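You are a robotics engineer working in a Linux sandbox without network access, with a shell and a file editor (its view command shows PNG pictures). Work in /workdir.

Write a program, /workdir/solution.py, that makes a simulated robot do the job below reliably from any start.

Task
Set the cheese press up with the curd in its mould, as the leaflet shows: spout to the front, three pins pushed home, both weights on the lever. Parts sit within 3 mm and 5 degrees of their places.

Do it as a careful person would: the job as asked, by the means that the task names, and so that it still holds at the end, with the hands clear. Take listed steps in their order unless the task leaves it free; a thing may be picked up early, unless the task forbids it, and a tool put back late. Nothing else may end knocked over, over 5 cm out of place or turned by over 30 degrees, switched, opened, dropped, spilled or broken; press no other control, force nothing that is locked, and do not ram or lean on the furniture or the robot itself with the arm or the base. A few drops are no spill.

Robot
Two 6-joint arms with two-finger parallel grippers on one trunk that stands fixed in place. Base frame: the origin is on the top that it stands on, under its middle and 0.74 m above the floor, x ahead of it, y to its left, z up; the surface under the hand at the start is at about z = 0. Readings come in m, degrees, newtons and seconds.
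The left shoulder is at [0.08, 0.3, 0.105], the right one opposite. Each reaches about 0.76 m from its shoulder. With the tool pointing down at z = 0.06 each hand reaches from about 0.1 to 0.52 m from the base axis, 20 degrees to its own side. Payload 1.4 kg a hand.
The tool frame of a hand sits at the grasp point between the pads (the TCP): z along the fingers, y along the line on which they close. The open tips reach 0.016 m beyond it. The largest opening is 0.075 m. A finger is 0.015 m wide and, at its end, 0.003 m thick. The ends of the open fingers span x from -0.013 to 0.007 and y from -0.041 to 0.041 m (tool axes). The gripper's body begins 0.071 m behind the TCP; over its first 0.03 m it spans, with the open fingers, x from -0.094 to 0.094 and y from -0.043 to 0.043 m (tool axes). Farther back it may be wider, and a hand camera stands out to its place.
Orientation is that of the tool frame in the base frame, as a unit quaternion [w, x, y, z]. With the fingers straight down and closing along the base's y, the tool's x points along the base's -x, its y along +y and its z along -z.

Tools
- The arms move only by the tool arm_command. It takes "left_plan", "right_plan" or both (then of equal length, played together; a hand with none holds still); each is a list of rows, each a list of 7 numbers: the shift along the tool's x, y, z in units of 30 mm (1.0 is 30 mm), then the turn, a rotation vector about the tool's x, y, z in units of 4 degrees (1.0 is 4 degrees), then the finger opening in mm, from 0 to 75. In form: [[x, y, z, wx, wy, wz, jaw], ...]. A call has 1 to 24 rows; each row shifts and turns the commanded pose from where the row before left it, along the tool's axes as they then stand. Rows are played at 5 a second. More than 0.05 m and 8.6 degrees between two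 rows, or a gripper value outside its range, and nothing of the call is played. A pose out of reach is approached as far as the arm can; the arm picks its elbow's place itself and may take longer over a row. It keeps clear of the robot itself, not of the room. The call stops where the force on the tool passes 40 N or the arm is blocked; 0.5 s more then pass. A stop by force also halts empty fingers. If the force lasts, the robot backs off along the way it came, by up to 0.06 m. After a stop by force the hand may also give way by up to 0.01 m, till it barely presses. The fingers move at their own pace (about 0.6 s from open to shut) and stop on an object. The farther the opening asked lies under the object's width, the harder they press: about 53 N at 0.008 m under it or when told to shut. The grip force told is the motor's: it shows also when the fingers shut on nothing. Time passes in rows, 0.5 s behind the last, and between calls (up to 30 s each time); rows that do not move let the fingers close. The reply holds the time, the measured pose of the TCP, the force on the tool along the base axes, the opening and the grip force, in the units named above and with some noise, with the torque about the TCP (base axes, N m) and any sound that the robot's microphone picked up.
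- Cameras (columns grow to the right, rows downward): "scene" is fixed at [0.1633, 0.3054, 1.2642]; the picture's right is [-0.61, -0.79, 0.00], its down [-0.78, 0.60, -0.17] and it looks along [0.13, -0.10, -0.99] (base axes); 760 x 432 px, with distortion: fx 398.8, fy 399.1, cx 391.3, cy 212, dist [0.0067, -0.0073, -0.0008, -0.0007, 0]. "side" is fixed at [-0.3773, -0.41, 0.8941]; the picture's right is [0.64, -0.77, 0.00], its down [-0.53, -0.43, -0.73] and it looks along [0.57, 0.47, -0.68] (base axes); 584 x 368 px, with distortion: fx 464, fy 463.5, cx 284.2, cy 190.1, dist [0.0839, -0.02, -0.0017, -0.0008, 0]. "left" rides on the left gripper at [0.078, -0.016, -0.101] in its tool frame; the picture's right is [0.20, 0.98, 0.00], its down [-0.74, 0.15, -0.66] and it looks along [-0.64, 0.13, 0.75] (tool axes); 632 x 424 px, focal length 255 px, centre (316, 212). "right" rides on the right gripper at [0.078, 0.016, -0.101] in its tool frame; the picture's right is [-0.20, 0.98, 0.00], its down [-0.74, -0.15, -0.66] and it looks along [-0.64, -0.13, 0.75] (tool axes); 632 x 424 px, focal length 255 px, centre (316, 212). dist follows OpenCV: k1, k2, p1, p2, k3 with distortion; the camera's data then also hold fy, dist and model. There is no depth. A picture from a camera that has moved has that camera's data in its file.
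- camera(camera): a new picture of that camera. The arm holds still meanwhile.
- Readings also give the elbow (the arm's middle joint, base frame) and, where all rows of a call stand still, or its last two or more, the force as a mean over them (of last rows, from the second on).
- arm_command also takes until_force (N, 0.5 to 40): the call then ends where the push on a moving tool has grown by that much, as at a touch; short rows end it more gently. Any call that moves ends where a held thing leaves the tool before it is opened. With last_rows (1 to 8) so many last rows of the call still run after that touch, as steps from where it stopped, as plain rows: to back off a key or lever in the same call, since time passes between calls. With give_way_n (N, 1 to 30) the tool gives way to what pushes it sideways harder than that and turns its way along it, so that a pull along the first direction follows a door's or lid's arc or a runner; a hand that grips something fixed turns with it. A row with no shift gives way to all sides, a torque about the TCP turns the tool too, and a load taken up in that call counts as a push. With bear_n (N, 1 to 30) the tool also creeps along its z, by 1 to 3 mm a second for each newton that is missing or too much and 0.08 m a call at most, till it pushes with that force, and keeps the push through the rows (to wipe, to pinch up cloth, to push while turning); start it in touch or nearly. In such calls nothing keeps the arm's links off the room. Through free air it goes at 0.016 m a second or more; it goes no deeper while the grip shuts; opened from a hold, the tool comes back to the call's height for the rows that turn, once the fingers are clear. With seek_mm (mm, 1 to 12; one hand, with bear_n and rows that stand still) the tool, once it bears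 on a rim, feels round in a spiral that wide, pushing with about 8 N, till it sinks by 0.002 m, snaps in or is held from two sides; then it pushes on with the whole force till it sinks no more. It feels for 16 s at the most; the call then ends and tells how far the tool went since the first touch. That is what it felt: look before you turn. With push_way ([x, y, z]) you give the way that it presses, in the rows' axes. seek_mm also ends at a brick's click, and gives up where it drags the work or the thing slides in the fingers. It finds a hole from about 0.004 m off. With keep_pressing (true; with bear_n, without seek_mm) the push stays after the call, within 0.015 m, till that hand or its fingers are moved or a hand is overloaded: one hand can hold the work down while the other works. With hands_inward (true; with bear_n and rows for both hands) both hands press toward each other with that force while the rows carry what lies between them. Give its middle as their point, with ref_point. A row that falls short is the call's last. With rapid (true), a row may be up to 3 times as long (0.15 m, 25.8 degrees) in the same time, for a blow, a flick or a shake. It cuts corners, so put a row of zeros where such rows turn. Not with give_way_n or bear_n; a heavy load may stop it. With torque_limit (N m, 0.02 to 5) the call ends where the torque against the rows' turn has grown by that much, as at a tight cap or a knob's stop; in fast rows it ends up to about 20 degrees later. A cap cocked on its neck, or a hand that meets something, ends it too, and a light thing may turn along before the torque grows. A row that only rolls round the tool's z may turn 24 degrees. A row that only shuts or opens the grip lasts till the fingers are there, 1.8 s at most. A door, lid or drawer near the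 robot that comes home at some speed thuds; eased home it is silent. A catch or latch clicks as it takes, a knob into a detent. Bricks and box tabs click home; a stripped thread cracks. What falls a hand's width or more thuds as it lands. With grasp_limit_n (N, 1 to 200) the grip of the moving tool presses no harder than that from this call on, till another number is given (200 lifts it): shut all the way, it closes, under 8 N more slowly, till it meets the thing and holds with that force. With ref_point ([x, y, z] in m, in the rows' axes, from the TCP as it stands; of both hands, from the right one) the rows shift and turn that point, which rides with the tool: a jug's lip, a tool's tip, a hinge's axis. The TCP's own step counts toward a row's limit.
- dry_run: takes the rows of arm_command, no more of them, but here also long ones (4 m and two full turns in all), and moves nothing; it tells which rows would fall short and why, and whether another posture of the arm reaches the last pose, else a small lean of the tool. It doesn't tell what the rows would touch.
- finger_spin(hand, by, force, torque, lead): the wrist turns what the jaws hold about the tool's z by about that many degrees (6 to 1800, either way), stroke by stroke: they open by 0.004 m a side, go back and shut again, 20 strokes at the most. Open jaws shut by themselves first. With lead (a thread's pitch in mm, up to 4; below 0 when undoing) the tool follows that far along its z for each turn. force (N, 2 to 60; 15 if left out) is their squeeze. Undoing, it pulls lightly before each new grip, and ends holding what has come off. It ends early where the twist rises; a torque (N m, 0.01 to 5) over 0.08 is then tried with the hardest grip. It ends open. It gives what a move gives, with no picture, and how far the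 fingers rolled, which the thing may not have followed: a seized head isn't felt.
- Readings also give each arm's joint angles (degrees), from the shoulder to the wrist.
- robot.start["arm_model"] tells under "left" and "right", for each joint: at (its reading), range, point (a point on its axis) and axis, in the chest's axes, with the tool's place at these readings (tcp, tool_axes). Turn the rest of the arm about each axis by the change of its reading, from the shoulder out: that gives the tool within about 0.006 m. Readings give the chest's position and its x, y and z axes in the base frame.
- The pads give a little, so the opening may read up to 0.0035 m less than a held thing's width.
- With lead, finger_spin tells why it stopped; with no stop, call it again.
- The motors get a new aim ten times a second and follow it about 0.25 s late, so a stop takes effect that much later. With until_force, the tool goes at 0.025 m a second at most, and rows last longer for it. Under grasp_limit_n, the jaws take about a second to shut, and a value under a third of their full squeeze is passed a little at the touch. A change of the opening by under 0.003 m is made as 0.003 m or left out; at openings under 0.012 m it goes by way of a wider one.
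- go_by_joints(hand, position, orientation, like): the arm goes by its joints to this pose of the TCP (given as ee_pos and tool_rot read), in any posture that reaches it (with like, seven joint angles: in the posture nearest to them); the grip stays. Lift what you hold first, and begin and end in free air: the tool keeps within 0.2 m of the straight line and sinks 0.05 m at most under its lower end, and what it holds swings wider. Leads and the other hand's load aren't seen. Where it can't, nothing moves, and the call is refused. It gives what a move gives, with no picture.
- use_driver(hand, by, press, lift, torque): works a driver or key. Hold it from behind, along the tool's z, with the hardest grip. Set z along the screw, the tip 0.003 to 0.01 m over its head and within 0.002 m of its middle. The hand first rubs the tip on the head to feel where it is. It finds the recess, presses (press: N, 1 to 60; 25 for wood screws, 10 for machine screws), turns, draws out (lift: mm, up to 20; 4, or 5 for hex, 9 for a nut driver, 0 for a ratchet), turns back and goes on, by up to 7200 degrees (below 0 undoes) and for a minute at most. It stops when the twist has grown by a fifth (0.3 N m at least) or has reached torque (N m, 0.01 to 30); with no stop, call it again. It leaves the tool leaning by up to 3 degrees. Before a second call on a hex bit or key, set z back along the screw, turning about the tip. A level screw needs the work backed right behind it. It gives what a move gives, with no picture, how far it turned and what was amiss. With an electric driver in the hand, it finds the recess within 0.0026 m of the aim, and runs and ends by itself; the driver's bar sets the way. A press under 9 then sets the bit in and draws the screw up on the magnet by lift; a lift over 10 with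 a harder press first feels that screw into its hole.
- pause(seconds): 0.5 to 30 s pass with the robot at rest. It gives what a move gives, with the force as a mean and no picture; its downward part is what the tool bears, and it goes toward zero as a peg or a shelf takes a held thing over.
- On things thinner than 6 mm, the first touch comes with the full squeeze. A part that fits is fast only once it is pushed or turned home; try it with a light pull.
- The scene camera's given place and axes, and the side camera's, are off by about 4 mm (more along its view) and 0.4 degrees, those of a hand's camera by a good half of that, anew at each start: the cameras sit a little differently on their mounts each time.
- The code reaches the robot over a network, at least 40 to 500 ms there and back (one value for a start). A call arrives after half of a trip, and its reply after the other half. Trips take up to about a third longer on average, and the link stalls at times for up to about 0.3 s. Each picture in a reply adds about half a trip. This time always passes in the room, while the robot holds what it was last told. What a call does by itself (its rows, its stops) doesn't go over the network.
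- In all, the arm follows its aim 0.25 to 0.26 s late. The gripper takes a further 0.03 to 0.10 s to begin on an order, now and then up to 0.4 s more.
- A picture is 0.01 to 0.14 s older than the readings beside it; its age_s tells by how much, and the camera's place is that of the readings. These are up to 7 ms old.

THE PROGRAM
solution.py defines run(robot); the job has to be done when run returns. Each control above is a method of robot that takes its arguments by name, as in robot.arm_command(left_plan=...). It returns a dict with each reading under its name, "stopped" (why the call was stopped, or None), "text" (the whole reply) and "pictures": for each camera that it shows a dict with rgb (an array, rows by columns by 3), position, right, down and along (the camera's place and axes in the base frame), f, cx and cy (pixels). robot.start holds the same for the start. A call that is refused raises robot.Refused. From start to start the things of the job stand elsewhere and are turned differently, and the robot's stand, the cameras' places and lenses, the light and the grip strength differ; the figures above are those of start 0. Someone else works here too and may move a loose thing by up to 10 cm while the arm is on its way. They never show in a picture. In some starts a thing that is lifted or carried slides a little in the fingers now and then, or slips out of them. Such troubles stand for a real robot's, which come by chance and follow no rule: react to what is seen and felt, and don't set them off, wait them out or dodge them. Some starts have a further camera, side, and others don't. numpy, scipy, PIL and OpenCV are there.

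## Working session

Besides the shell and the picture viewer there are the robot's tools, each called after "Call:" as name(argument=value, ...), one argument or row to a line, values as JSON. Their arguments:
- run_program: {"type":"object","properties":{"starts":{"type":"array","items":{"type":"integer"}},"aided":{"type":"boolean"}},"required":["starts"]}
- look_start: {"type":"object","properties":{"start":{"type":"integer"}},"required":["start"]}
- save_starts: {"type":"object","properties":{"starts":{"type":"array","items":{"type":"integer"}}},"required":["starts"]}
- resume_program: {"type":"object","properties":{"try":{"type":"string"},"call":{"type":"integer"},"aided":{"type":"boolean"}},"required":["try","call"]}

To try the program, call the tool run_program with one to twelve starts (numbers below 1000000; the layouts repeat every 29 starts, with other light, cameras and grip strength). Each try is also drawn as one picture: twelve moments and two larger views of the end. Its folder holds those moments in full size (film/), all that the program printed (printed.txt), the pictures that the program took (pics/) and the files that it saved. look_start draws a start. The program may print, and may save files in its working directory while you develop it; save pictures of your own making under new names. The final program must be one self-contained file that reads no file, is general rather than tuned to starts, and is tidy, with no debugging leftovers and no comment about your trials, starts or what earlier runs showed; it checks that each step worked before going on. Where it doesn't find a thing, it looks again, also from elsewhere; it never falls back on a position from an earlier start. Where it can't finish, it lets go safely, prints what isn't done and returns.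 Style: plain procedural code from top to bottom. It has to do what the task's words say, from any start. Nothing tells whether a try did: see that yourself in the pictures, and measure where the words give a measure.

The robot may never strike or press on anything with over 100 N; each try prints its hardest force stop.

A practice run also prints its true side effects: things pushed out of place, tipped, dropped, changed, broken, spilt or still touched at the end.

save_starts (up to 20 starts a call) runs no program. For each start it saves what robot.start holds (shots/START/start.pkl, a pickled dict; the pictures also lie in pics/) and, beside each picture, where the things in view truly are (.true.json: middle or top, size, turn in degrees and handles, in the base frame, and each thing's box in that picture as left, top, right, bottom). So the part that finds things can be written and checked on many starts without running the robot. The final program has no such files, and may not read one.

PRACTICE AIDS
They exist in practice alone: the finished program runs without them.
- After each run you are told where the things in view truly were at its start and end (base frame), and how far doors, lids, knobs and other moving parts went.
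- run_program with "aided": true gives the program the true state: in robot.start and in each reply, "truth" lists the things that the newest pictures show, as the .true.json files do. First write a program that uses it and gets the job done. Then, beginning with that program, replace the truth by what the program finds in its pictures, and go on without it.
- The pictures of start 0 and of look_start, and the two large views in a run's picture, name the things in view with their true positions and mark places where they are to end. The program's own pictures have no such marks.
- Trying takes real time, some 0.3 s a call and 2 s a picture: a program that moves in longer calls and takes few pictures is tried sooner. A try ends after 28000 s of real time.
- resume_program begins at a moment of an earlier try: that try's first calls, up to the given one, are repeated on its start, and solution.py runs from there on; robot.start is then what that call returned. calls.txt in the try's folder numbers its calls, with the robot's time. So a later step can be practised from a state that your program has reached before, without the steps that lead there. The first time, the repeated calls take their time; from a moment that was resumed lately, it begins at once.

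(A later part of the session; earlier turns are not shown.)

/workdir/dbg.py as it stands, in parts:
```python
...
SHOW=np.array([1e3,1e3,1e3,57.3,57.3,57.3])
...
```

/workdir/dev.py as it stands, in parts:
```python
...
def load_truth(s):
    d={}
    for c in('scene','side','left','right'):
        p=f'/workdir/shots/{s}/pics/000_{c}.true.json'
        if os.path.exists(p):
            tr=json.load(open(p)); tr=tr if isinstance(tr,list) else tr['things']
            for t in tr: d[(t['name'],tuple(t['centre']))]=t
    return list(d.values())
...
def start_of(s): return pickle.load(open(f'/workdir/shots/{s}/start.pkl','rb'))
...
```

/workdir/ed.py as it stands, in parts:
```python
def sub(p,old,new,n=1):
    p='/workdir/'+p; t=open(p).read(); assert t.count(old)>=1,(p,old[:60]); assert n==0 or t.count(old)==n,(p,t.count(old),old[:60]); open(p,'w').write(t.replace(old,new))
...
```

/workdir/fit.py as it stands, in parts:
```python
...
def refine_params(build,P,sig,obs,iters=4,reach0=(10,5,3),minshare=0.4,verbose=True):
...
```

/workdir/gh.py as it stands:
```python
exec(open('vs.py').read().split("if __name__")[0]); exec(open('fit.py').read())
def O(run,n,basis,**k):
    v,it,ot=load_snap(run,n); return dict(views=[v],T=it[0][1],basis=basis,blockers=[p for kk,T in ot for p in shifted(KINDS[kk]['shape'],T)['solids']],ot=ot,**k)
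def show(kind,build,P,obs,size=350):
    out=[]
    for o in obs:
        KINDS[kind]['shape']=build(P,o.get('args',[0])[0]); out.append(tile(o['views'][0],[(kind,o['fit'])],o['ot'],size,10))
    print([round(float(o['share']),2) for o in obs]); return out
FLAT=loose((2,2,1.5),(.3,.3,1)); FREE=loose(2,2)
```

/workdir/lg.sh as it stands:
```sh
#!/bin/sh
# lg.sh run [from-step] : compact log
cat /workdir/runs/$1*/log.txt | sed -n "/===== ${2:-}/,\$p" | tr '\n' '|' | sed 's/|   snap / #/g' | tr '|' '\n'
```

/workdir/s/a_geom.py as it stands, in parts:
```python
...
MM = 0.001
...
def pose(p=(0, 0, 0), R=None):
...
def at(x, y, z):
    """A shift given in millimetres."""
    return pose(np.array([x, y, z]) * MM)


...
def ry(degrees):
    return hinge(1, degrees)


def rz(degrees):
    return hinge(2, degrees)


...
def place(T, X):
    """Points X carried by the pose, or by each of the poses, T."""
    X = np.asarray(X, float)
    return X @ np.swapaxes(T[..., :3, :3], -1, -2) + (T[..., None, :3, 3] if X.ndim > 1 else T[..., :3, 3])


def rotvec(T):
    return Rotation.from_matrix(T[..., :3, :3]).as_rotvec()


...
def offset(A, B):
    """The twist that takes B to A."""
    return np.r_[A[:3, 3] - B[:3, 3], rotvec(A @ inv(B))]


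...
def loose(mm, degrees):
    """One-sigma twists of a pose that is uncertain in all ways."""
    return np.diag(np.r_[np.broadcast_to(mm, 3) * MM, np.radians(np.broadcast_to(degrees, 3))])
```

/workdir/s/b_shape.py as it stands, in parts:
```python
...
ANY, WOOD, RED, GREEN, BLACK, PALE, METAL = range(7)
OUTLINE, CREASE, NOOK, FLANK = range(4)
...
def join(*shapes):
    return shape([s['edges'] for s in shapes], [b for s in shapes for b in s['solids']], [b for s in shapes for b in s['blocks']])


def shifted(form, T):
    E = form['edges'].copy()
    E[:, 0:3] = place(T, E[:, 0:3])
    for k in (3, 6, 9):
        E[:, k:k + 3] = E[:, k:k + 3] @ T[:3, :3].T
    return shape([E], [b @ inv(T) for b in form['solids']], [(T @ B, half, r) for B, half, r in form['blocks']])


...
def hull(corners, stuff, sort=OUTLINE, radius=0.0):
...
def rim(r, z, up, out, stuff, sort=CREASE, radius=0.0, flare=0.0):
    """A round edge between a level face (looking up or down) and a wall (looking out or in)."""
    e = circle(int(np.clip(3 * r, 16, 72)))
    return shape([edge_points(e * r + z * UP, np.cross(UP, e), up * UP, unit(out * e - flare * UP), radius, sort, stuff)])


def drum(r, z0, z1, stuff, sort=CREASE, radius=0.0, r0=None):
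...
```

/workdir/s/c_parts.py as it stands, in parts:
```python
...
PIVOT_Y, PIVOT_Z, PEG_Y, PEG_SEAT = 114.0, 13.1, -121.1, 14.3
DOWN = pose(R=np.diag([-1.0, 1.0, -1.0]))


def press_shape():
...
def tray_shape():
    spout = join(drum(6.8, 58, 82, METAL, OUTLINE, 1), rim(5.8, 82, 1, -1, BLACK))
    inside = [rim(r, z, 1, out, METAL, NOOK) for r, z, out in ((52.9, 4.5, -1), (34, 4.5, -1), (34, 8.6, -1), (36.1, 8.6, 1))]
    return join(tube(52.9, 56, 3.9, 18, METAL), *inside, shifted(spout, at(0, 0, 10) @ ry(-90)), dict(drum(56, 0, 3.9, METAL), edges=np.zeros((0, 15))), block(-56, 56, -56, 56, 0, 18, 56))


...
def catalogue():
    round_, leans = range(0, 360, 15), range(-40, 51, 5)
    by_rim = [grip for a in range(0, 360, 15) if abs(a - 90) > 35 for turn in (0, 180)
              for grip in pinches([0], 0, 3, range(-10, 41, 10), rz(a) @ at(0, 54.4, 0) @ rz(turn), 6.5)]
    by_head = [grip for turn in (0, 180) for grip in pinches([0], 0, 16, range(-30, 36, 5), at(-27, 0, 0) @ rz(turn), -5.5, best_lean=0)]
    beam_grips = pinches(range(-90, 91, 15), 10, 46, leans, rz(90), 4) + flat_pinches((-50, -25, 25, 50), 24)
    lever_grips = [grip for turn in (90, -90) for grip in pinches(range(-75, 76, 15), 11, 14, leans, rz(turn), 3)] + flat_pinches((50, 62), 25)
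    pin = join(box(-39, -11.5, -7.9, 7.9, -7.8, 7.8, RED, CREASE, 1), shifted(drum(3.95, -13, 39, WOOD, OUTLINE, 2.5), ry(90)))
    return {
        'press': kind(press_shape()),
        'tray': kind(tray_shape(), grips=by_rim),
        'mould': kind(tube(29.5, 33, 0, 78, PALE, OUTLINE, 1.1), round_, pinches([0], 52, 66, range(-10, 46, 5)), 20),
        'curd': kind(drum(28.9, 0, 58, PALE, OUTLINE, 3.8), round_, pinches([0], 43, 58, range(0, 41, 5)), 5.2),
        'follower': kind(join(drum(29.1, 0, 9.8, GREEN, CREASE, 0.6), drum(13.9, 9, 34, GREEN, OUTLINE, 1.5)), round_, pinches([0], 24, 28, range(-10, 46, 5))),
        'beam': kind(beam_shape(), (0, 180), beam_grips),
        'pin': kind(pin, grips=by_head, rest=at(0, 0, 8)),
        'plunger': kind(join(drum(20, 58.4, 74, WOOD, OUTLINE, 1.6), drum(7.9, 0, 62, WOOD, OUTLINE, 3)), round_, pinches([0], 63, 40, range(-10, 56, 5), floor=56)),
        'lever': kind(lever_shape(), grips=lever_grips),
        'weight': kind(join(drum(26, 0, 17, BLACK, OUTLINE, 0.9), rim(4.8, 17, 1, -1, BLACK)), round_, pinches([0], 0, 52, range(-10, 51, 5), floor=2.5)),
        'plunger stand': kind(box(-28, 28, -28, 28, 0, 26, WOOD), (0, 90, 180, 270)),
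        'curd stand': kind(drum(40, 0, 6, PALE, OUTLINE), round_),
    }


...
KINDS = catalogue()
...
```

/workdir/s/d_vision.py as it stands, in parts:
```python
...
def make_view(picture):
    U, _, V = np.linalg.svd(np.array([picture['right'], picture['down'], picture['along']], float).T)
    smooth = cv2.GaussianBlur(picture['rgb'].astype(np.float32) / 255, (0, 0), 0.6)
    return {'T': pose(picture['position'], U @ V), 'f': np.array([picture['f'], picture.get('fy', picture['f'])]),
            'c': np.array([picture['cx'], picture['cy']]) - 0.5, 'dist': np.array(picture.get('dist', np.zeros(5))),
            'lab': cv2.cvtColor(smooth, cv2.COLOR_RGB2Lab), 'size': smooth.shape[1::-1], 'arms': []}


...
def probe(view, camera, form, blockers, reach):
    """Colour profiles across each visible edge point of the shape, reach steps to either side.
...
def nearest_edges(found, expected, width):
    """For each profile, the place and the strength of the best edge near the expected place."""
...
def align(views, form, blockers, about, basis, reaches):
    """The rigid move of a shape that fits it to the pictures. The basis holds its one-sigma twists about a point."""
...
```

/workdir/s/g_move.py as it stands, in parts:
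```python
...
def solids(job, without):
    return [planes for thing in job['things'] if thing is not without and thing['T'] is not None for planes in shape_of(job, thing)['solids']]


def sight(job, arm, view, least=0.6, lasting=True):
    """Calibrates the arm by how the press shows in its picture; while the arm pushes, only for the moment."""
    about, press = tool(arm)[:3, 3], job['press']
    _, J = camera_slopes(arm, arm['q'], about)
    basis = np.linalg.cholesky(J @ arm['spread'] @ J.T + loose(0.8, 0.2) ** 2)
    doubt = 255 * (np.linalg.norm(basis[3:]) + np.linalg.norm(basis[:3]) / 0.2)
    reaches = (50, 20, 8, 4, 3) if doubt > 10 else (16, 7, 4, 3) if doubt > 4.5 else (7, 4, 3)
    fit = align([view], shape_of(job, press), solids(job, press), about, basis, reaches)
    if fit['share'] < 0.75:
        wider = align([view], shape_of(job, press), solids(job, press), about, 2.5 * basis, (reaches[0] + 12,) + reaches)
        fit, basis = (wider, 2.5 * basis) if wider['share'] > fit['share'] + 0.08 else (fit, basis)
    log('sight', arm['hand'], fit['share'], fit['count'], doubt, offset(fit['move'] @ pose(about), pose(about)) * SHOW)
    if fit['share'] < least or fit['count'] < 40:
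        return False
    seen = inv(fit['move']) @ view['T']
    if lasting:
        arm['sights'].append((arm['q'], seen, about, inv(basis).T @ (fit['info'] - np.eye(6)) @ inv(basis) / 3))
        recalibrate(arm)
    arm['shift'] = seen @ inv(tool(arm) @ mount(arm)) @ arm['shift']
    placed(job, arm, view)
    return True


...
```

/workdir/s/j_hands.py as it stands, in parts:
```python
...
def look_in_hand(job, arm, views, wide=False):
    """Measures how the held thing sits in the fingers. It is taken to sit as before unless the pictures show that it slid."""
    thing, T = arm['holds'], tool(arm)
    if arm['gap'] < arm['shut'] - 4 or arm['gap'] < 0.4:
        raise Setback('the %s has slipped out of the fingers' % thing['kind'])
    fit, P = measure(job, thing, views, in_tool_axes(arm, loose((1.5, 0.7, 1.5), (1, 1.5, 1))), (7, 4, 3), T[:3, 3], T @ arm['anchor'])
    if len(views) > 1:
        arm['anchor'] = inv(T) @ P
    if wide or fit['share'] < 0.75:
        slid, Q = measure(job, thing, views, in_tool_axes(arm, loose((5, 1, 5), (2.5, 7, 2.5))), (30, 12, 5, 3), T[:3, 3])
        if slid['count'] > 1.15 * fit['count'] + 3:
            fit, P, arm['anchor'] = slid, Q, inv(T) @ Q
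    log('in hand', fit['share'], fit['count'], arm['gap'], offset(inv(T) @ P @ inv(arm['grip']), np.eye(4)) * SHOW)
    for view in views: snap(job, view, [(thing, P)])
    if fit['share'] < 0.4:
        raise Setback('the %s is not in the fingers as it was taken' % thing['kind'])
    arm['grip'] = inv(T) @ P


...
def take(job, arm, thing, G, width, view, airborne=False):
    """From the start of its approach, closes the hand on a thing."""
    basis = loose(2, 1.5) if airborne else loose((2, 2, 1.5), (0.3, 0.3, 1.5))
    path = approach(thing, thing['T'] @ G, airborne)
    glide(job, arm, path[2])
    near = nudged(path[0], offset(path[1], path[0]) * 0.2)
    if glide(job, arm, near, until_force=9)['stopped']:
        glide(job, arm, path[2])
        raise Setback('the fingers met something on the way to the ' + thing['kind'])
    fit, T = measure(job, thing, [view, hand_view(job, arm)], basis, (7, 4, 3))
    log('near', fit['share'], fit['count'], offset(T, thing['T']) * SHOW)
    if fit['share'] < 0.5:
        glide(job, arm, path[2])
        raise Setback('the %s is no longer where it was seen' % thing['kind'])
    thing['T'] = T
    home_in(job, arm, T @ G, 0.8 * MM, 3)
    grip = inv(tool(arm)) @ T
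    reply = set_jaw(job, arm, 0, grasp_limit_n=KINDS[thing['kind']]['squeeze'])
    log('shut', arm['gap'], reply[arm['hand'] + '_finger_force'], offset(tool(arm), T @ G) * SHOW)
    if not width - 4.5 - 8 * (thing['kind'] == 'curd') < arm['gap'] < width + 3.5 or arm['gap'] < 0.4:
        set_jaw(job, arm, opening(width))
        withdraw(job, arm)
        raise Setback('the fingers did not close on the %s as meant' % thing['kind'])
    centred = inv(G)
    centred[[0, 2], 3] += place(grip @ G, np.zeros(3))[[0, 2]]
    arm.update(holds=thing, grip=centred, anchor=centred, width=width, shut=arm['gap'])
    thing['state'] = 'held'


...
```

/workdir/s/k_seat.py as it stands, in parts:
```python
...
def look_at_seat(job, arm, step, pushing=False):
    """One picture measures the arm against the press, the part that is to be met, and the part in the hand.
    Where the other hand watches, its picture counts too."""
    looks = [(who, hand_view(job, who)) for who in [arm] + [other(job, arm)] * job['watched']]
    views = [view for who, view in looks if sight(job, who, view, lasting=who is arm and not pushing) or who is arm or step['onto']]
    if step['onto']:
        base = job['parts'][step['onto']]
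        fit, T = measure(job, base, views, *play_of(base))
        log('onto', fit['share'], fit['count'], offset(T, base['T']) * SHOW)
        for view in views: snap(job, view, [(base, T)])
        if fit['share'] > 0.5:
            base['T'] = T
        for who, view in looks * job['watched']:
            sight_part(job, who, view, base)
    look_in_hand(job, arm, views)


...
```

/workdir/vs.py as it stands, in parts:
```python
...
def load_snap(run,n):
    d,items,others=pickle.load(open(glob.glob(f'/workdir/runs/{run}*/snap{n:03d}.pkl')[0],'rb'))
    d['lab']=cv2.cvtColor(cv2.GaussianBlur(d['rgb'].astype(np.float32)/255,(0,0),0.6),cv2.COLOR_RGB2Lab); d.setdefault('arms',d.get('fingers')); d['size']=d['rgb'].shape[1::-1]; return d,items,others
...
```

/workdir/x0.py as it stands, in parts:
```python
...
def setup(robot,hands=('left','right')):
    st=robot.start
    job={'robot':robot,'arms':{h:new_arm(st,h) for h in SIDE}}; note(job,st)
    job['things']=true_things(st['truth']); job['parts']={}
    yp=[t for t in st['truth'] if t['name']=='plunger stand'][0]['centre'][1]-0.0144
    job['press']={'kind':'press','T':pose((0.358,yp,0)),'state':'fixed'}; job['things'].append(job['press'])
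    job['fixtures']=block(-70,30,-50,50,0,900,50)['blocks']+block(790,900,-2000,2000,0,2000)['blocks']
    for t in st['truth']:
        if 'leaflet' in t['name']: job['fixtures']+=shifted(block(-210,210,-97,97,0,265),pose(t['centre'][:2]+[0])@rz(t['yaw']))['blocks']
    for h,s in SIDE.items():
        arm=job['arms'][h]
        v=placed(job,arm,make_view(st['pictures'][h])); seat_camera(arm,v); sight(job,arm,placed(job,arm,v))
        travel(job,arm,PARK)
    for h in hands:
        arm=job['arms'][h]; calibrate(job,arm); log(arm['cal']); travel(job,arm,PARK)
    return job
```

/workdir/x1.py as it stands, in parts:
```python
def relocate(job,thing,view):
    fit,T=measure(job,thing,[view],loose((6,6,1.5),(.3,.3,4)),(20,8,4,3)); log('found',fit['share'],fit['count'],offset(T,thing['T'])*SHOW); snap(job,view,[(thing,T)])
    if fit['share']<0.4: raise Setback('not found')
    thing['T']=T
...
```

```bash
cd /workdir && export OMP_NUM_THREADS=1 && ./lg.sh 018 tray | grep -vE "^travel|^near|^shut|^found" | sed -E 's/ None$//' | cut -c1-100 | head -62
```

```text
===== tray
grip tray left 0.82 False 0.00 [27.2 47.1 22.5]
in hand 0.80 247 2.10 [-4.6 1.0 0.3 0.7 0.1 -0.9] #2
sight left 0.84 157 3.86 [-0.4 0.2 -1.2 0.2 0.1 0.2]
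in hand 0.74 226 2.10 [0.8 0.0 -0.2 -0.1 0.1 -0.6] #3
sight left 0.82 151 3.71 [0.5 0.3 0.1 0.0 -0.1 0.0]
in hand 0.71 218 2.10 [-1.2 -0.0 0.2 -0.0 -0.1 1.2] #4
line up 11.36 1.58 [0.9 -0.4 -0.2 -0.2 0.1 -1.2]
sight left 0.82 150 3.70 [-0.5 -0.5 0.1 0.0 0.0 -0.0]
in hand 0.75 230 2.10 [1.1 -0.1 -0.2 -0.0 0.1 -1.2] #5
line up 11.28 1.56 [-1.0 0.9 0.0 0.1 0.1 1.1]
sight left 0.83 152 3.70 [0.3 0.6 0.2 -0.1 0.0 0.1]
in hand 0.76 236 2.10 [0.0 0.0 -0.0 -0.4 0.1 0.0] #6
line up 11.56 1.10 [-0.2 0.7 0.4 0.4 -0.2 -0.2]
feed 2 2.59 0.92 [-0.5 0.0 0.5 0.4 -0.3 -0.2] [0.5 -0.6 -0.1]
sight left 0.81 148 3.72 [-0.0 -0.2 -0.3 -0.0 0.0 -0.0]
in hand 0.75 230 2.10 [-1.2 0.0 0.1 -0.0 -0.1 1.2] #7
entered 2.69
feed -1.00 -0.40 1.42 [0.1 -0.7 0.4 0.4 -0.2 -0.8] [-0.7 0.2 0.9]
sight left 0.82 149 3.73 [-0.1 -0.4 -0.2 0.0 0.1 -0.0]
in hand 0.76 236 2.10 [1.1 -0.0 -0.0 0.7 0.0 -0.9] #8
release 0.48 1.31
sight left 0.86 261 3.66 [-0.2 -0.4 0.3 -0.0 -0.1 -0.2]
seated tray 0.84 264 [-0.8 0.6 -0.3 -0.4 0.1 0.1] #9
===== mould
grip mould left 1.00 False 20.00 [-2.7 -2.7 62.3]
in hand 0.87 189 65.50 [-0.3 0.2 -0.5 -0.6 -0.1 0.2] #11
sight left 0.91 318 3.61 [0.3 0.3 -0.6 -0.0 -0.1 0.2]
onto 0.78 140 [-1.3 0.7 0.1 -0.0 -0.0 0.0] #12
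in hand 0.81 176 65.50 [-0.1 0.0 0.0 -0.0 -0.0 -0.0] #13
sight left 0.90 306 3.55 [-0.4 -0.4 0.4 -0.0 -0.1 -0.1]
onto 0.75 138 [-0.1 -0.0 0.1 -0.0 -0.0 -0.1] #14
in hand 0.79 172 65.50 [-0.0 0.0 0.0 0.0 -0.1 -0.0] #15
line up 5.60 1.06 [-0.3 1.0 0.0 -0.0 0.0 0.4]
sight left 0.91 327 3.55 [-0.1 -0.2 -0.4 0.0 0.1 -0.1]
onto 0.78 146 [0.0 0.0 0.1 -0.0 -0.0 -0.1] #16
in hand 0.82 178 65.50 [-0.0 0.0 0.0 -0.0 0.0 0.0] #17
line up 6.74 0.97 [0.0 0.9 0.0 0.1 0.1 0.2]
sight left 0.88 300 3.55 [0.3 0.7 0.2 -0.1 -0.1 0.2]
onto 0.75 140 [0.0 -0.0 -0.0 -0.0 -0.0 0.0] #18
in hand 0.82 177 65.50 [0.0 -0.0 -0.0 0.1 -0.0 -0.0] #19
line up 5.41 1.46 [-0.8 -0.6 0.0 -0.3 0.4 -0.4]
sight left 0.91 321 3.55 [-0.3 -0.7 -0.0 0.1 0.1 -0.1]
onto 0.77 145 [-0.0 -0.0 0.0 -0.0 -0.0 0.0] #20
in hand 0.77 167 65.50 [0.0 -0.0 -0.1 -0.0 -0.0 0.0] #21
line up 6.16 0.99 [0.7 0.6 -0.0 0.0 -0.1 0.2]
feed -1.00 4.12 1.22 [0.6 0.2 -0.1 0.1 -0.7 0.2] [-0.2 -1.0 10.2]
sight left 0.90 315 3.56 [0.6 0.4 -0.8 0.0 0.1 0.2]
onto 0.76 142 [0.0 -0.0 0.0 0.0 -0.0 -0.0] #22
in hand 0.79 172 65.50 [-0.1 -0.0 -0.4 -0.8 0.5 0.3] #23
entered 4.85
sight left 0.89 302 3.56 [0.0 0.2 0.9 -0.1 -0.2 -0.1]
onto 0.73 138 [-0.0 -0.0 0.0 -0.0 -0.0 0.1] #24
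in hand 0.79 174 65.50 [-0.0 -0.0 0.0 0.1 0.0 -0.0] #25
line up 5.57 1.01 [0.4 0.9 0.0 0.1 0.2 0.0]
sight left 0.91 310 3.55 [-0.7 -0.8 -0.2 0.0 -0.0 -0.2]
onto 0.74 137 [0.0 0.0 -0.0 -0.0 -0.0 -0.0] #26
in hand 0.78 171 65.50 [-0.0 0.0 0.1 0.1 0.0 -0.0] #27
line up 6.52 0.75 [-0.0 0.7 -0.0 -0.3 0.0 0.5]
sight left 0.88 297 3.55 [-0.2 -0.2 0.1 -0.0 -0.0 -0.0]
onto 0.75 138 [0.0 0.1 -0.0 0.0 -0.0 -0.1] #28
in hand 0.76 167 65.50 [0.0 0.0 -0.1 -0.1 -0.0 0.0] #29
```

```bash
cd /workdir && export OMP_NUM_THREADS=1 && ./lg.sh 018 mould | grep -E "^feed|^entered|^onto" | sed -E 's/ None$//' | cut -c1-90 | awk '!/^onto/ || ($4+0)' | grep -v "^onto" ; python3 vs.py v/a.png 018 430 3 8 9 22 23 22b 9b
```

```text
feed -1.00 4.12 1.22 [0.6 0.2 -0.1 0.1 -0.7 0.2] [-0.2 -1.0 10.2]
entered 4.85
feed -1.00 2.65 3.48 [2.6 -1.9 -0.0 0.1 -0.4 -0.2] [2.1 -0.7 7.3]
entered 2.65
feed -1.00 2.52 2.43 [1.9 -0.5 -0.0 -0.2 -0.6 0.1] [0.2 -0.7 7.1]
entered 2.82
feed -1.00 4.09 1.76 [0.8 0.9 -0.1 0.2 -0.7 0.3] [-1.6 0.5 13.8]
entered 5.21
feed -1.00 2.38 3.81 [2.5 -1.5 -0.1 -0.1 -1.1 0.1] [0.8 0.4 7.3]
entered 2.99
```

View /workdir/v/a.png

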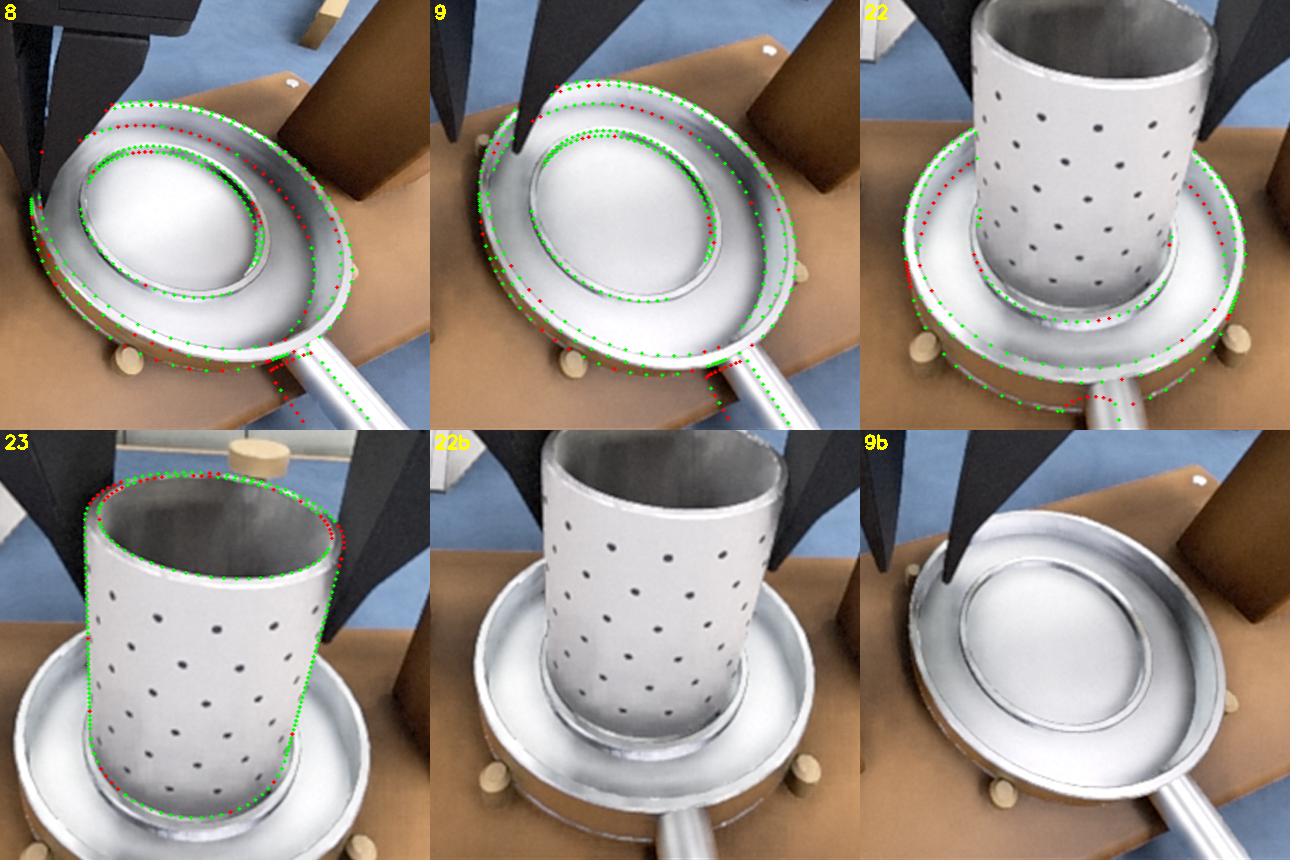

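```bash
cd /workdir && export OMP_NUM_THREADS=1 && python3 -c "
exec(open('dev.py').read())
print([t for t in load_truth(0) if 'mould' in t['name'] or 'tray' in t['name']])" | cut -c1-700
cat >> dbg.py <<'E'
TRUTH={}
class Spy:
    def __init__(s,r): s.r=r; s.Refused=r.Refused; s.start=r.start
    def __getattr__(s,n):
        def f(**k):
            out=getattr(s.r,n)(**k)
            if out.get('truth') and n=='camera': TRUTH['now']=out['truth']
            return out
        return f
MID={'tray':(-13,0,9),'mould':(0,0,39),'curd':(0,0,29),'follower':(0,0,17),'beam':(0,0,12),'pin':(0,0,0),'plunger':(0,0,37),'lever':(0,0,27.5),'weight':(0,0,8.5)}
def verr(thing,T):
    k=thing['kind']; p=place(T,np.array(MID[k])*MM); c=[t for t in TRUTH.get('now',[]) if t['name'].split()[-1]==k]
    if not c: return ''
    t=min(c,key=lambda t:np.linalg.norm(p-t['centre'])); a=(np.degrees(np.arctan2(T[1,0],T[0,0]))-t['yaw']-90+90)%180-90
    return 'E['+' '.join('%.1f'%x for x in (p-t['centre'])*1e3)+(' y%.1f]'%a if len(KINDS[k]['turns'])<3 else ']')
E
python3 - <<'E'
from ed import *
sub('x0.py',"'robot':robot,","'robot':Spy(robot),")
sub('s/j_hands.py',"np.eye(4)) * SHOW)","np.eye(4)) * SHOW, verr(thing, P))")
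sub('s/j_hands.py',"offset(T, thing['T']) * SHOW)","offset(T, thing['T']) * SHOW, verr(thing, T))")
sub('s/k_seat.py',"offset(T, base['T']) * SHOW)","offset(T, base['T']) * SHOW, verr(base, T))")
sub('s/k_seat.py',"offset(T, thing['T']) * SHOW)","offset(T, thing['T']) * SHOW, verr(thing, T))")
sub('x1.py',"offset(T,thing['T'])*SHOW)","offset(T,thing['T'])*SHOW,verr(thing,T))")
sub('s/c_parts.py',"rz(a) @ at(0, 54.4, 0) @ rz(turn), 6.5)]","rz(a) @ at(0, 54.4, 0) @ rz(turn) @ at(-4, 0, 0), 6.5)]")
sub('s/g_move.py',"""about, basis, reaches)
    return fit, fit['move'] @ T
""","""about, basis, reaches)
    T = fit['move'] @ T
    if thing['kind'] == 'tray':
        spout = shifted(SPOUT, T)
        turn = align(views, spout, solids(job, None), T[:3, 3], np.radians(4) * np.r_[0, 0, 0, T[:3, 2]][:, None], (24, 10, 4))
        T = turn['move'] @ T if turn['share'] > 0.5 and turn['count'] > 12 else T
    return fit, T
""")
sub('s/g_move.py',"solids(job, None), T[:3, 3], np.radians","solids(job, thing) + shifted(KINDS['tray']['shape'], T)['solids'], T[:3, 3], np.radians")
sub('s/c_parts.py',"""    spout = join(drum(6.8, 58, 82, METAL, OUTLINE, 1), rim(5.8, 82, 1, -1, BLACK))
""","")
sub('s/c_parts.py',"shifted(spout, at(0, 0, 10) @ ry(-90)), ","SPOUT, ")
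sub('s/c_parts.py',"DOWN = pose(R=np.diag([-1.0, 1.0, -1.0]))\n","DOWN = pose(R=np.diag([-1.0, 1.0, -1.0]))\nSPOUT = shifted(join(drum(6.8, 54, 82, METAL, OUTLINE, 1), rim(5.8, 82, 1, -1, BLACK)), at(0, 0, 10) @ ry(-90))\n")
E
./mk.sh x0.py x1.py
```

```text
[{'name': 'steel whey tray', 'centre': [0.297, 0.536, 0.009], 'size': [0.112, 0.138, 0.018], 'yaw': -91.0, 'tilt': 0, 'foot_top_z': [0.0, 0.018]}, {'name': 'white cheese mould', 'centre': [0.248, 0.358, 0.039], 'size': [0.066, 0.066, 0.078], 'yaw': -102.0, 'tilt': 0, 'foot_top_z': [0.0, 0.078]}]
```

Call:
run_program(
  starts=[0],
  aided=true,
)

```text
start 0: the program ran to its end; ended at 361 s after 199 calls; force stops 0; side effects: none; picture: runs/019_start0/film.png
truly, at the start (base frame, m): steel whey tray middle [0.297, 0.536, 0.009], turned -91.0 degrees; white cheese mould middle [0.248, 0.358, 0.039], turned -102.0 degrees; fresh curd middle [0.37, 0.363, 0.035], turned 172.0 degrees; green follower middle [0.092, 0.008, 0.017], turned 178.0 degrees; oak cross beam middle [0.26, -0.101, 0.012], turned -89.0 degrees; red press pin middle [0.363, -0.074, 0.008], turned -97.0 degrees; red press pin middle [0.395, -0.142, 0.008], turned -93.0 degrees; red press pin middle [0.391, -0.188, 0.008], turned -93.0 degrees; beech plunger middle [0.547, 0.068, 0.037], turned 166.0 degrees; ash lever middle [0.534, -0.211, 0.028], turned -59.0 degrees; iron press weight middle [0.173, -0.23, 0.009], turned -59.0 degrees; iron press weight middle [0.345, -0.253, 0.009], turned 172.0 degrees; curd stand middle [0.384, 0.343, 0.003], turned -99.0 degrees; plunger stand middle [0.233, 0.135, 0.013], turned -90.0 degrees; cheese press leaflet middle [0.629, 0.438, 0.133], turned -97.0 degrees
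truly, at the end (base frame, m): steel whey tray middle [0.343, 0.119, 0.031], turned -86.0 degrees; white cheese mould middle [0.356, 0.12, 0.065], turned -150.0 degrees; fresh curd middle [0.356, 0.121, 0.055], turned 141.0 degrees; green follower middle [0.356, 0.12, 0.101], turned -134.0 degrees; oak cross beam middle [0.26, -0.104, 0.012], turned -89.0 degrees; red press pin middle [0.363, -0.074, 0.008], turned -97.0 degrees; red press pin middle [0.395, -0.142, 0.008], turned -93.0 degrees; red press pin middle [0.391, -0.188, 0.008], turned -93.0 degrees; beech plunger middle [0.547, 0.068, 0.037], turned 166.0 degrees; ash lever middle [0.534, -0.211, 0.028], turned -59.0 degrees; iron press weight middle [0.173, -0.23, 0.009], turned -59.0 degrees; iron press weight middle [0.345, -0.253, 0.009], turned 172.0 degrees; plunger stand middle [0.233, 0.135, 0.013], turned -90.0 degrees
SETBACK the beam is not in the fingers as it was taken
```

```bash
cd /workdir && export OMP_NUM_THREADS=1 && ./lg.sh 019 tray | grep -E "^=====|E\[|^entered|^release|^shut|^grip" | sed -E 's/\[[-0-9. ]*\] E/E/' | cut -c1-70 | awk '/^in hand/{h++; if(h%3!=1 && s!="beam")next} /^onto/{o++; if(o%4!=1)next} /=====/{s=$2;h=0;o=0} {print}'; ls runs/019*/snap* | tail -1
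```

```text
===== tray
grip tray left 0.74 False 0.00 [23.7 49.1 22.5]
found 0.83 256 E[0.3 2.0 -1.2 y-4.0] #1
near 0.84 523 E[0.4 1.2 -1.4 y-0.3]
shut 1.40 53.00 [0.4 -0.3 -1.2 -0.2 0.2 0.2]
in hand 0.76 233 1.40 E[0.2 1.5 -1.6 y-3.5] #2
in hand 0.66 201 1.40 E[0.4 2.0 -0.0 y-2.8] #5
entered 3.32
release 0.21 1.07
seated tray 0.87 276 E[0.2 0.5 -0.2 y-0.0] #8
===== mould
grip mould left 1.00 False 20.00 [-2.7 -2.7 62.3]
found 1.00 213 E[-0.9 0.3 1.0] #9
near 0.76 328 E[-0.7 0.4 0.6]
shut 65.50 15.10 [-0.0 -1.5 -0.6 0.3 0.2 -0.0]
in hand 0.89 193 65.50 E[-0.2 -0.2 0.5] #10
onto 0.80 146 E[-0.5 1.3 0.1 y-3.1] #11
in hand 0.83 181 65.50 E[-0.7 1.1 1.0] #16
entered 0.36
onto 0.77 143 E[-0.5 1.3 0.3 y-3.1] #19
release 0.61 0.68
seated mould 0.92 200 E[-0.2 1.1 0.9] #21
===== curd
grip curd left 1.00 False 20.00 [1.0 -3.6 53.3]
found 0.98 117 E[1.5 1.1 -2.4] #22
near 0.89 213 E[1.9 1.6 -2.6]
shut 52.50 2.70 [0.6 0.7 -0.1 0.1 -0.2 0.1]
in hand 0.75 87 49.30 E[3.4 2.8 -1.8] #23
onto 0.79 121 E[-0.1 1.2 0.4] #24
in hand 0.77 88 49.30 E[4.2 -0.4 -3.3] #29
onto 0.69 108 E[-1.1 0.8 -0.1] #32
entered 70.83
in hand 0.87 94 49.30 E[2.4 -0.0 -1.5] #35
release 68.27 7.27
seated curd 0.06 2 E[-8.8 2.2 -64.3] #36
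===== follower
grip follower left 1.00 False 20.00 [-3.6 -1.0 34.3]
found 0.87 128 E[0.3 -0.8 0.2] #37
near 0.74 215 E[0.1 -0.6 0.9]
shut 26.60 53.20 [0.1 0.0 0.1 -0.1 -0.1 -0.0]
in hand 0.72 94 26.60 E[0.8 -1.4 1.0] #38
onto 0.80 116 E[-0.5 0.4 1.0] #39
in hand 0.69 91 26.60 E[1.0 0.6 1.2] #44
onto 0.83 144 E[-1.4 1.6 1.4] #47
entered 12.85
in hand 0.69 49 26.60 E[0.1 1.0 -0.1] #50
release 1.89 3.04
seated follower 0.81 64 E[1.9 0.7 0.1] #51
===== beam
grip beam right 0.66 False 45.00 [-0.0 -52.8 20.3]
found 0.90 170 E[-0.5 0.8 0.4 y-0.4] #52
near 0.81 331 E[-0.2 0.5 0.6 y-0.2]
shut 45.50 52.80 [0.3 -0.1 -0.3 0.2 -0.5 0.1]
in hand 0.35 77 45.80 E[-2.0 -5.6 49.4 y1.1] #53
runs/019_start0/snap053.pkl
```

```bash
cd /workdir && export OMP_NUM_THREADS=1 && tail -4 runs/019*/calls.txt | cut -c1-260; python3 vs.py v/a.png 019 330 4 1 2 5 8 23 29 35 53
```

```text
196 357.4 s arm_command
197 358.7 s arm_command
198 360.6 s arm_command
199 360.7 s camera
```

View /workdir/v/a.png

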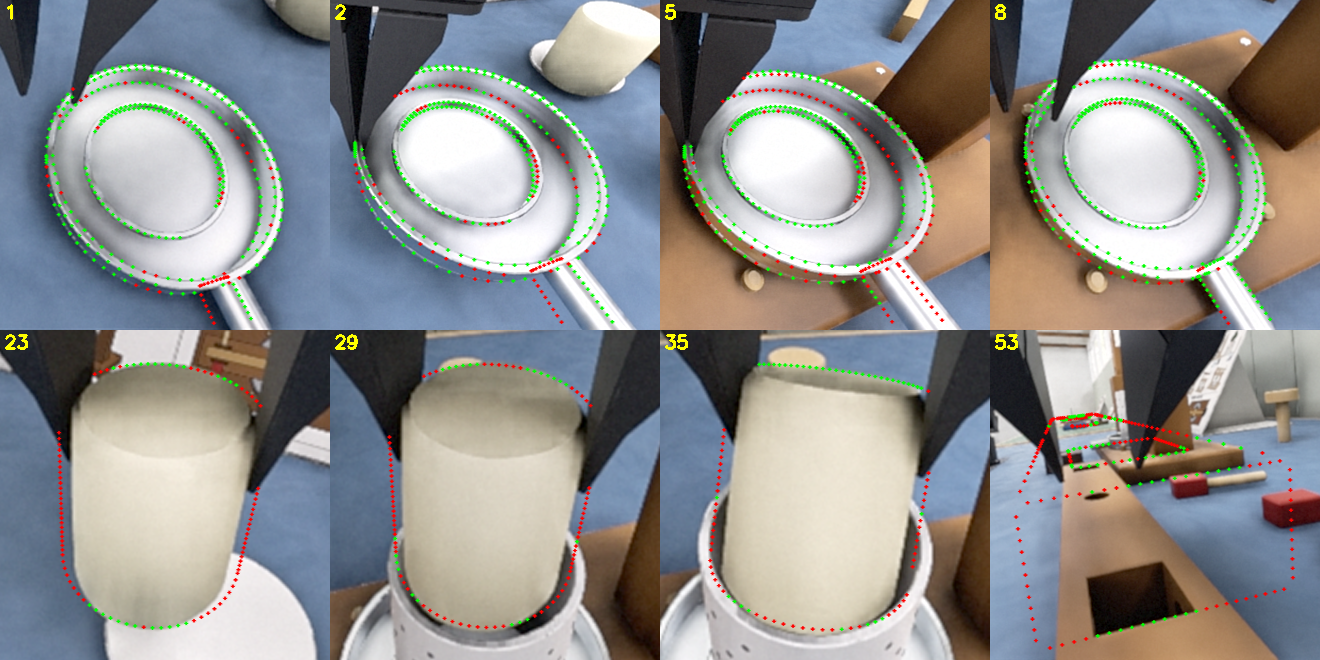

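```bash
cd /workdir && export OMP_NUM_THREADS=1 && cat > g13.py <<'E'
exec(open('gh.py').read())
import collections
D=collections.defaultdict(list)
for s in range(49):
    for t in load_truth(s): D[t['name']].append(t['centre']+[t['yaw'],t['tilt'],t['foot_top_z'][0]]+t['size'])
for n,a in D.items():
    a=np.array(a); print(n,len(a),a[:,:2].min(0),a[:,:2].max(0),'tilt',a[:,4].max(),'foot',a[:,5].min(),a[:,5].max(),*([a[0,6:],a[:,3].min(),a[:,3].max()] if n.split()[-1] not in KINDS else []))
v,it,ot=load_snap('019',2); T=it[0][1]
for r in((24,10,4),(10,4)):
    f=align([v],shifted(SPOUT,T),shifted(KINDS['tray']['shape'],T)['solids'],T[:3,3],np.radians(4)*np.r_[0,0,0,T[:3,2]][:,None],r); print(f['share'],f['count'],np.degrees(rotvec(f['move'])))
for a in np.arange(0,9,1.):
    pr=probe(v,v['T'],shifted(SPOUT,T@rz(a)),shifted(KINDS['tray']['shape'],T@rz(a))['solids'],3); w,p=nearest_edges(pr,np.zeros(len(pr['X'])),1.); print(a,len(w),((abs(w)<1)&(p>.15)).sum(),end='; ')
cv2.imwrite('v/a.png',np.hstack([start_of(s)['pictures']['scene']['rgb'][:,60:720,::-1] for s in(10,2)]))
E
python3 g13.py
```

```text
steel whey tray 49 [0.16 0.06] [0.43 0.67] tilt 0.0 foot 0.0 0.0
white cheese mould 49 [ 0.16 -0.15] [0.35 0.47] tilt 0.0 foot 0.0 0.0
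fresh curd 49 [ 0.35 -0.07] [0.47 0.49] tilt 0.0 foot 0.006 0.006
green follower 49 [ 0.05 -0.48] [0.53 0.37] tilt 0.0 foot 0.0 0.0
oak cross beam 49 [ 0.1 -0.6] [0.54 0.12] tilt 0.0 foot 0.0 0.0
red press pin 147 [ 0.24 -0.59] [0.47 0.06] tilt 0.0 foot 0.0 0.0
beech plunger 49 [ 0.09 -0.43] [0.55 0.48] tilt 0.0 foot 0.0 0.0
ash lever 49 [ 0.45 -0.55] [ 0.59 -0.01] tilt 0.0 foot 0.0 0.0
iron press weight 98 [ 0.14 -0.67] [ 0.4 -0.1] tilt 0.0 foot 0.0 0.0
curd stand 49 [ 0.35 -0.07] [0.47 0.49] tilt 0.0 foot 0.0 0.0 [0.08 0.08 0.01] -118.0 -60.0
plunger stand 49 [ 0.22 -0.27] [0.23 0.23] tilt 0.0 foot 0.0 0.0 [0.06 0.06 0.03] -123.0 -90.0
cheese press leaflet 49 [0.54 0.01] [0.66 0.61] tilt 0.0 foot 0.0 0.0 [0.42 0.19 0.27] -105.0 -74.0
0.9230769230769231 12 [-0.04  0.06  3.82]
0.5555555555555556 10 [ 0.   -0.   -0.03]
0.0 18 10; 1.0 18 0; 2.0 19 10; 3.0 20 2; 4.0 20 17; 5.0 21 9; 6.0 21 3; 7.0 21 0; 8.0 23 4; 
```

View /workdir/v/a.png

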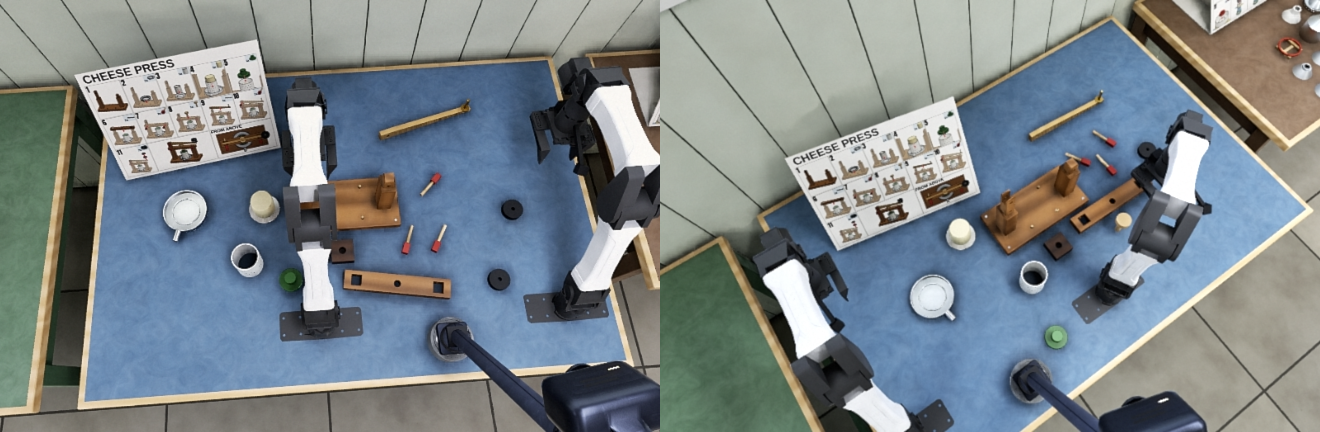

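```bash
cd /workdir && export OMP_NUM_THREADS=1 && cat > g14.py <<'E'
exec(open('gh.py').read())
def b(p,a): return hull([(x,y,z) for y in(-p['w'],p['w']) for x,z in((p['x0'],0),(p['x1'],p['h']),(p['x1']+2,p['h']),(p['x0']+2,0))],PALE)
obs=[]
for s in range(0,29,2):
    st=start_of(s); t=[t for t in load_truth(s) if 'leaflet' in t['name']][0]
    for c in('scene','side'):
        if c in st['pictures']:
            v=make_view(st['pictures'][c]); obs.append(dict(views=[v],T=pose(t['centre'][:2]+[0])@rz(t['yaw']+90),basis=loose((6,6,4),(.3,.3,.5)),ot=[]))
P=dict(w=210,x0=-96,x1=20,h=265)
for x1 in(-20,0,20,40,60):
    print(x1,np.mean([align(o['views'],shifted(b(dict(P,x1=x1),0),o['T']),[],o['T'][:3,3],o['basis'],(8,4))['share'] for o in obs[:10]]).round(2),end='; ')
P=refine_params(b,P,dict(w=2,x0=2,x1=20,h=2),obs,4,(12,5,3),0.3,verbose=False)
v,it,ot=load_snap('016',48); cv2.imwrite('v/a.png',cv2.resize(v['rgb'][::-1,::-1,::-1][90:330,330:632],None,fx=1.3,fy=1.3))
E
python3 g14.py
```

```text
-20 0.5; 0 0.53; 20 0.59; 40 0.74; 60 0.78; {'w': '211.65+-0.18', 'x0': '-93.35+-1.00', 'x1': '42.21+-1.09', 'h': '241.87+-0.47'}
```

```bash
cd /workdir && export OMP_NUM_THREADS=1 && sed -i '/^for x1 in/,$d' g14.py && cat >> g14.py <<'E'
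for x1 in(30,45,60):
    P=refine_params(b,dict(w=211,x0=-95,x1=x1,h=263),dict(w=2,x0=2,x1=20,h=5),obs,4,(12,5,3),0.3,verbose=False); print(np.round([o['share'] for o in obs[:14]],2))
E
python3 g14.py
```

```text
{'w': '211.53+-0.18', 'x0': '-93.95+-1.00', 'x1': '43.77+-1.09', 'h': '243.67+-0.50'}
[0.73 0.62 0.83 0.86 0.63 0.74 0.78 0.62 0.84 0.69 0.86 0.81 0.83 0.81]
{'w': '211.91+-0.17', 'x0': '-93.91+-1.00', 'x1': '57.12+-1.09', 'h': '261.96+-0.45'}
[0.88 0.81 1.   1.   0.79 0.91 0.94 0.79 0.9  0.87 1.   1.   1.   1.  ]
{'w': '211.88+-0.17', 'x0': '-93.85+-1.00', 'x1': '57.09+-1.09', 'h': '262.12+-0.45'}
[0.88 0.8  1.   1.   0.79 0.91 0.93 0.8  0.9  0.87 1.   1.   1.   1.  ]
```

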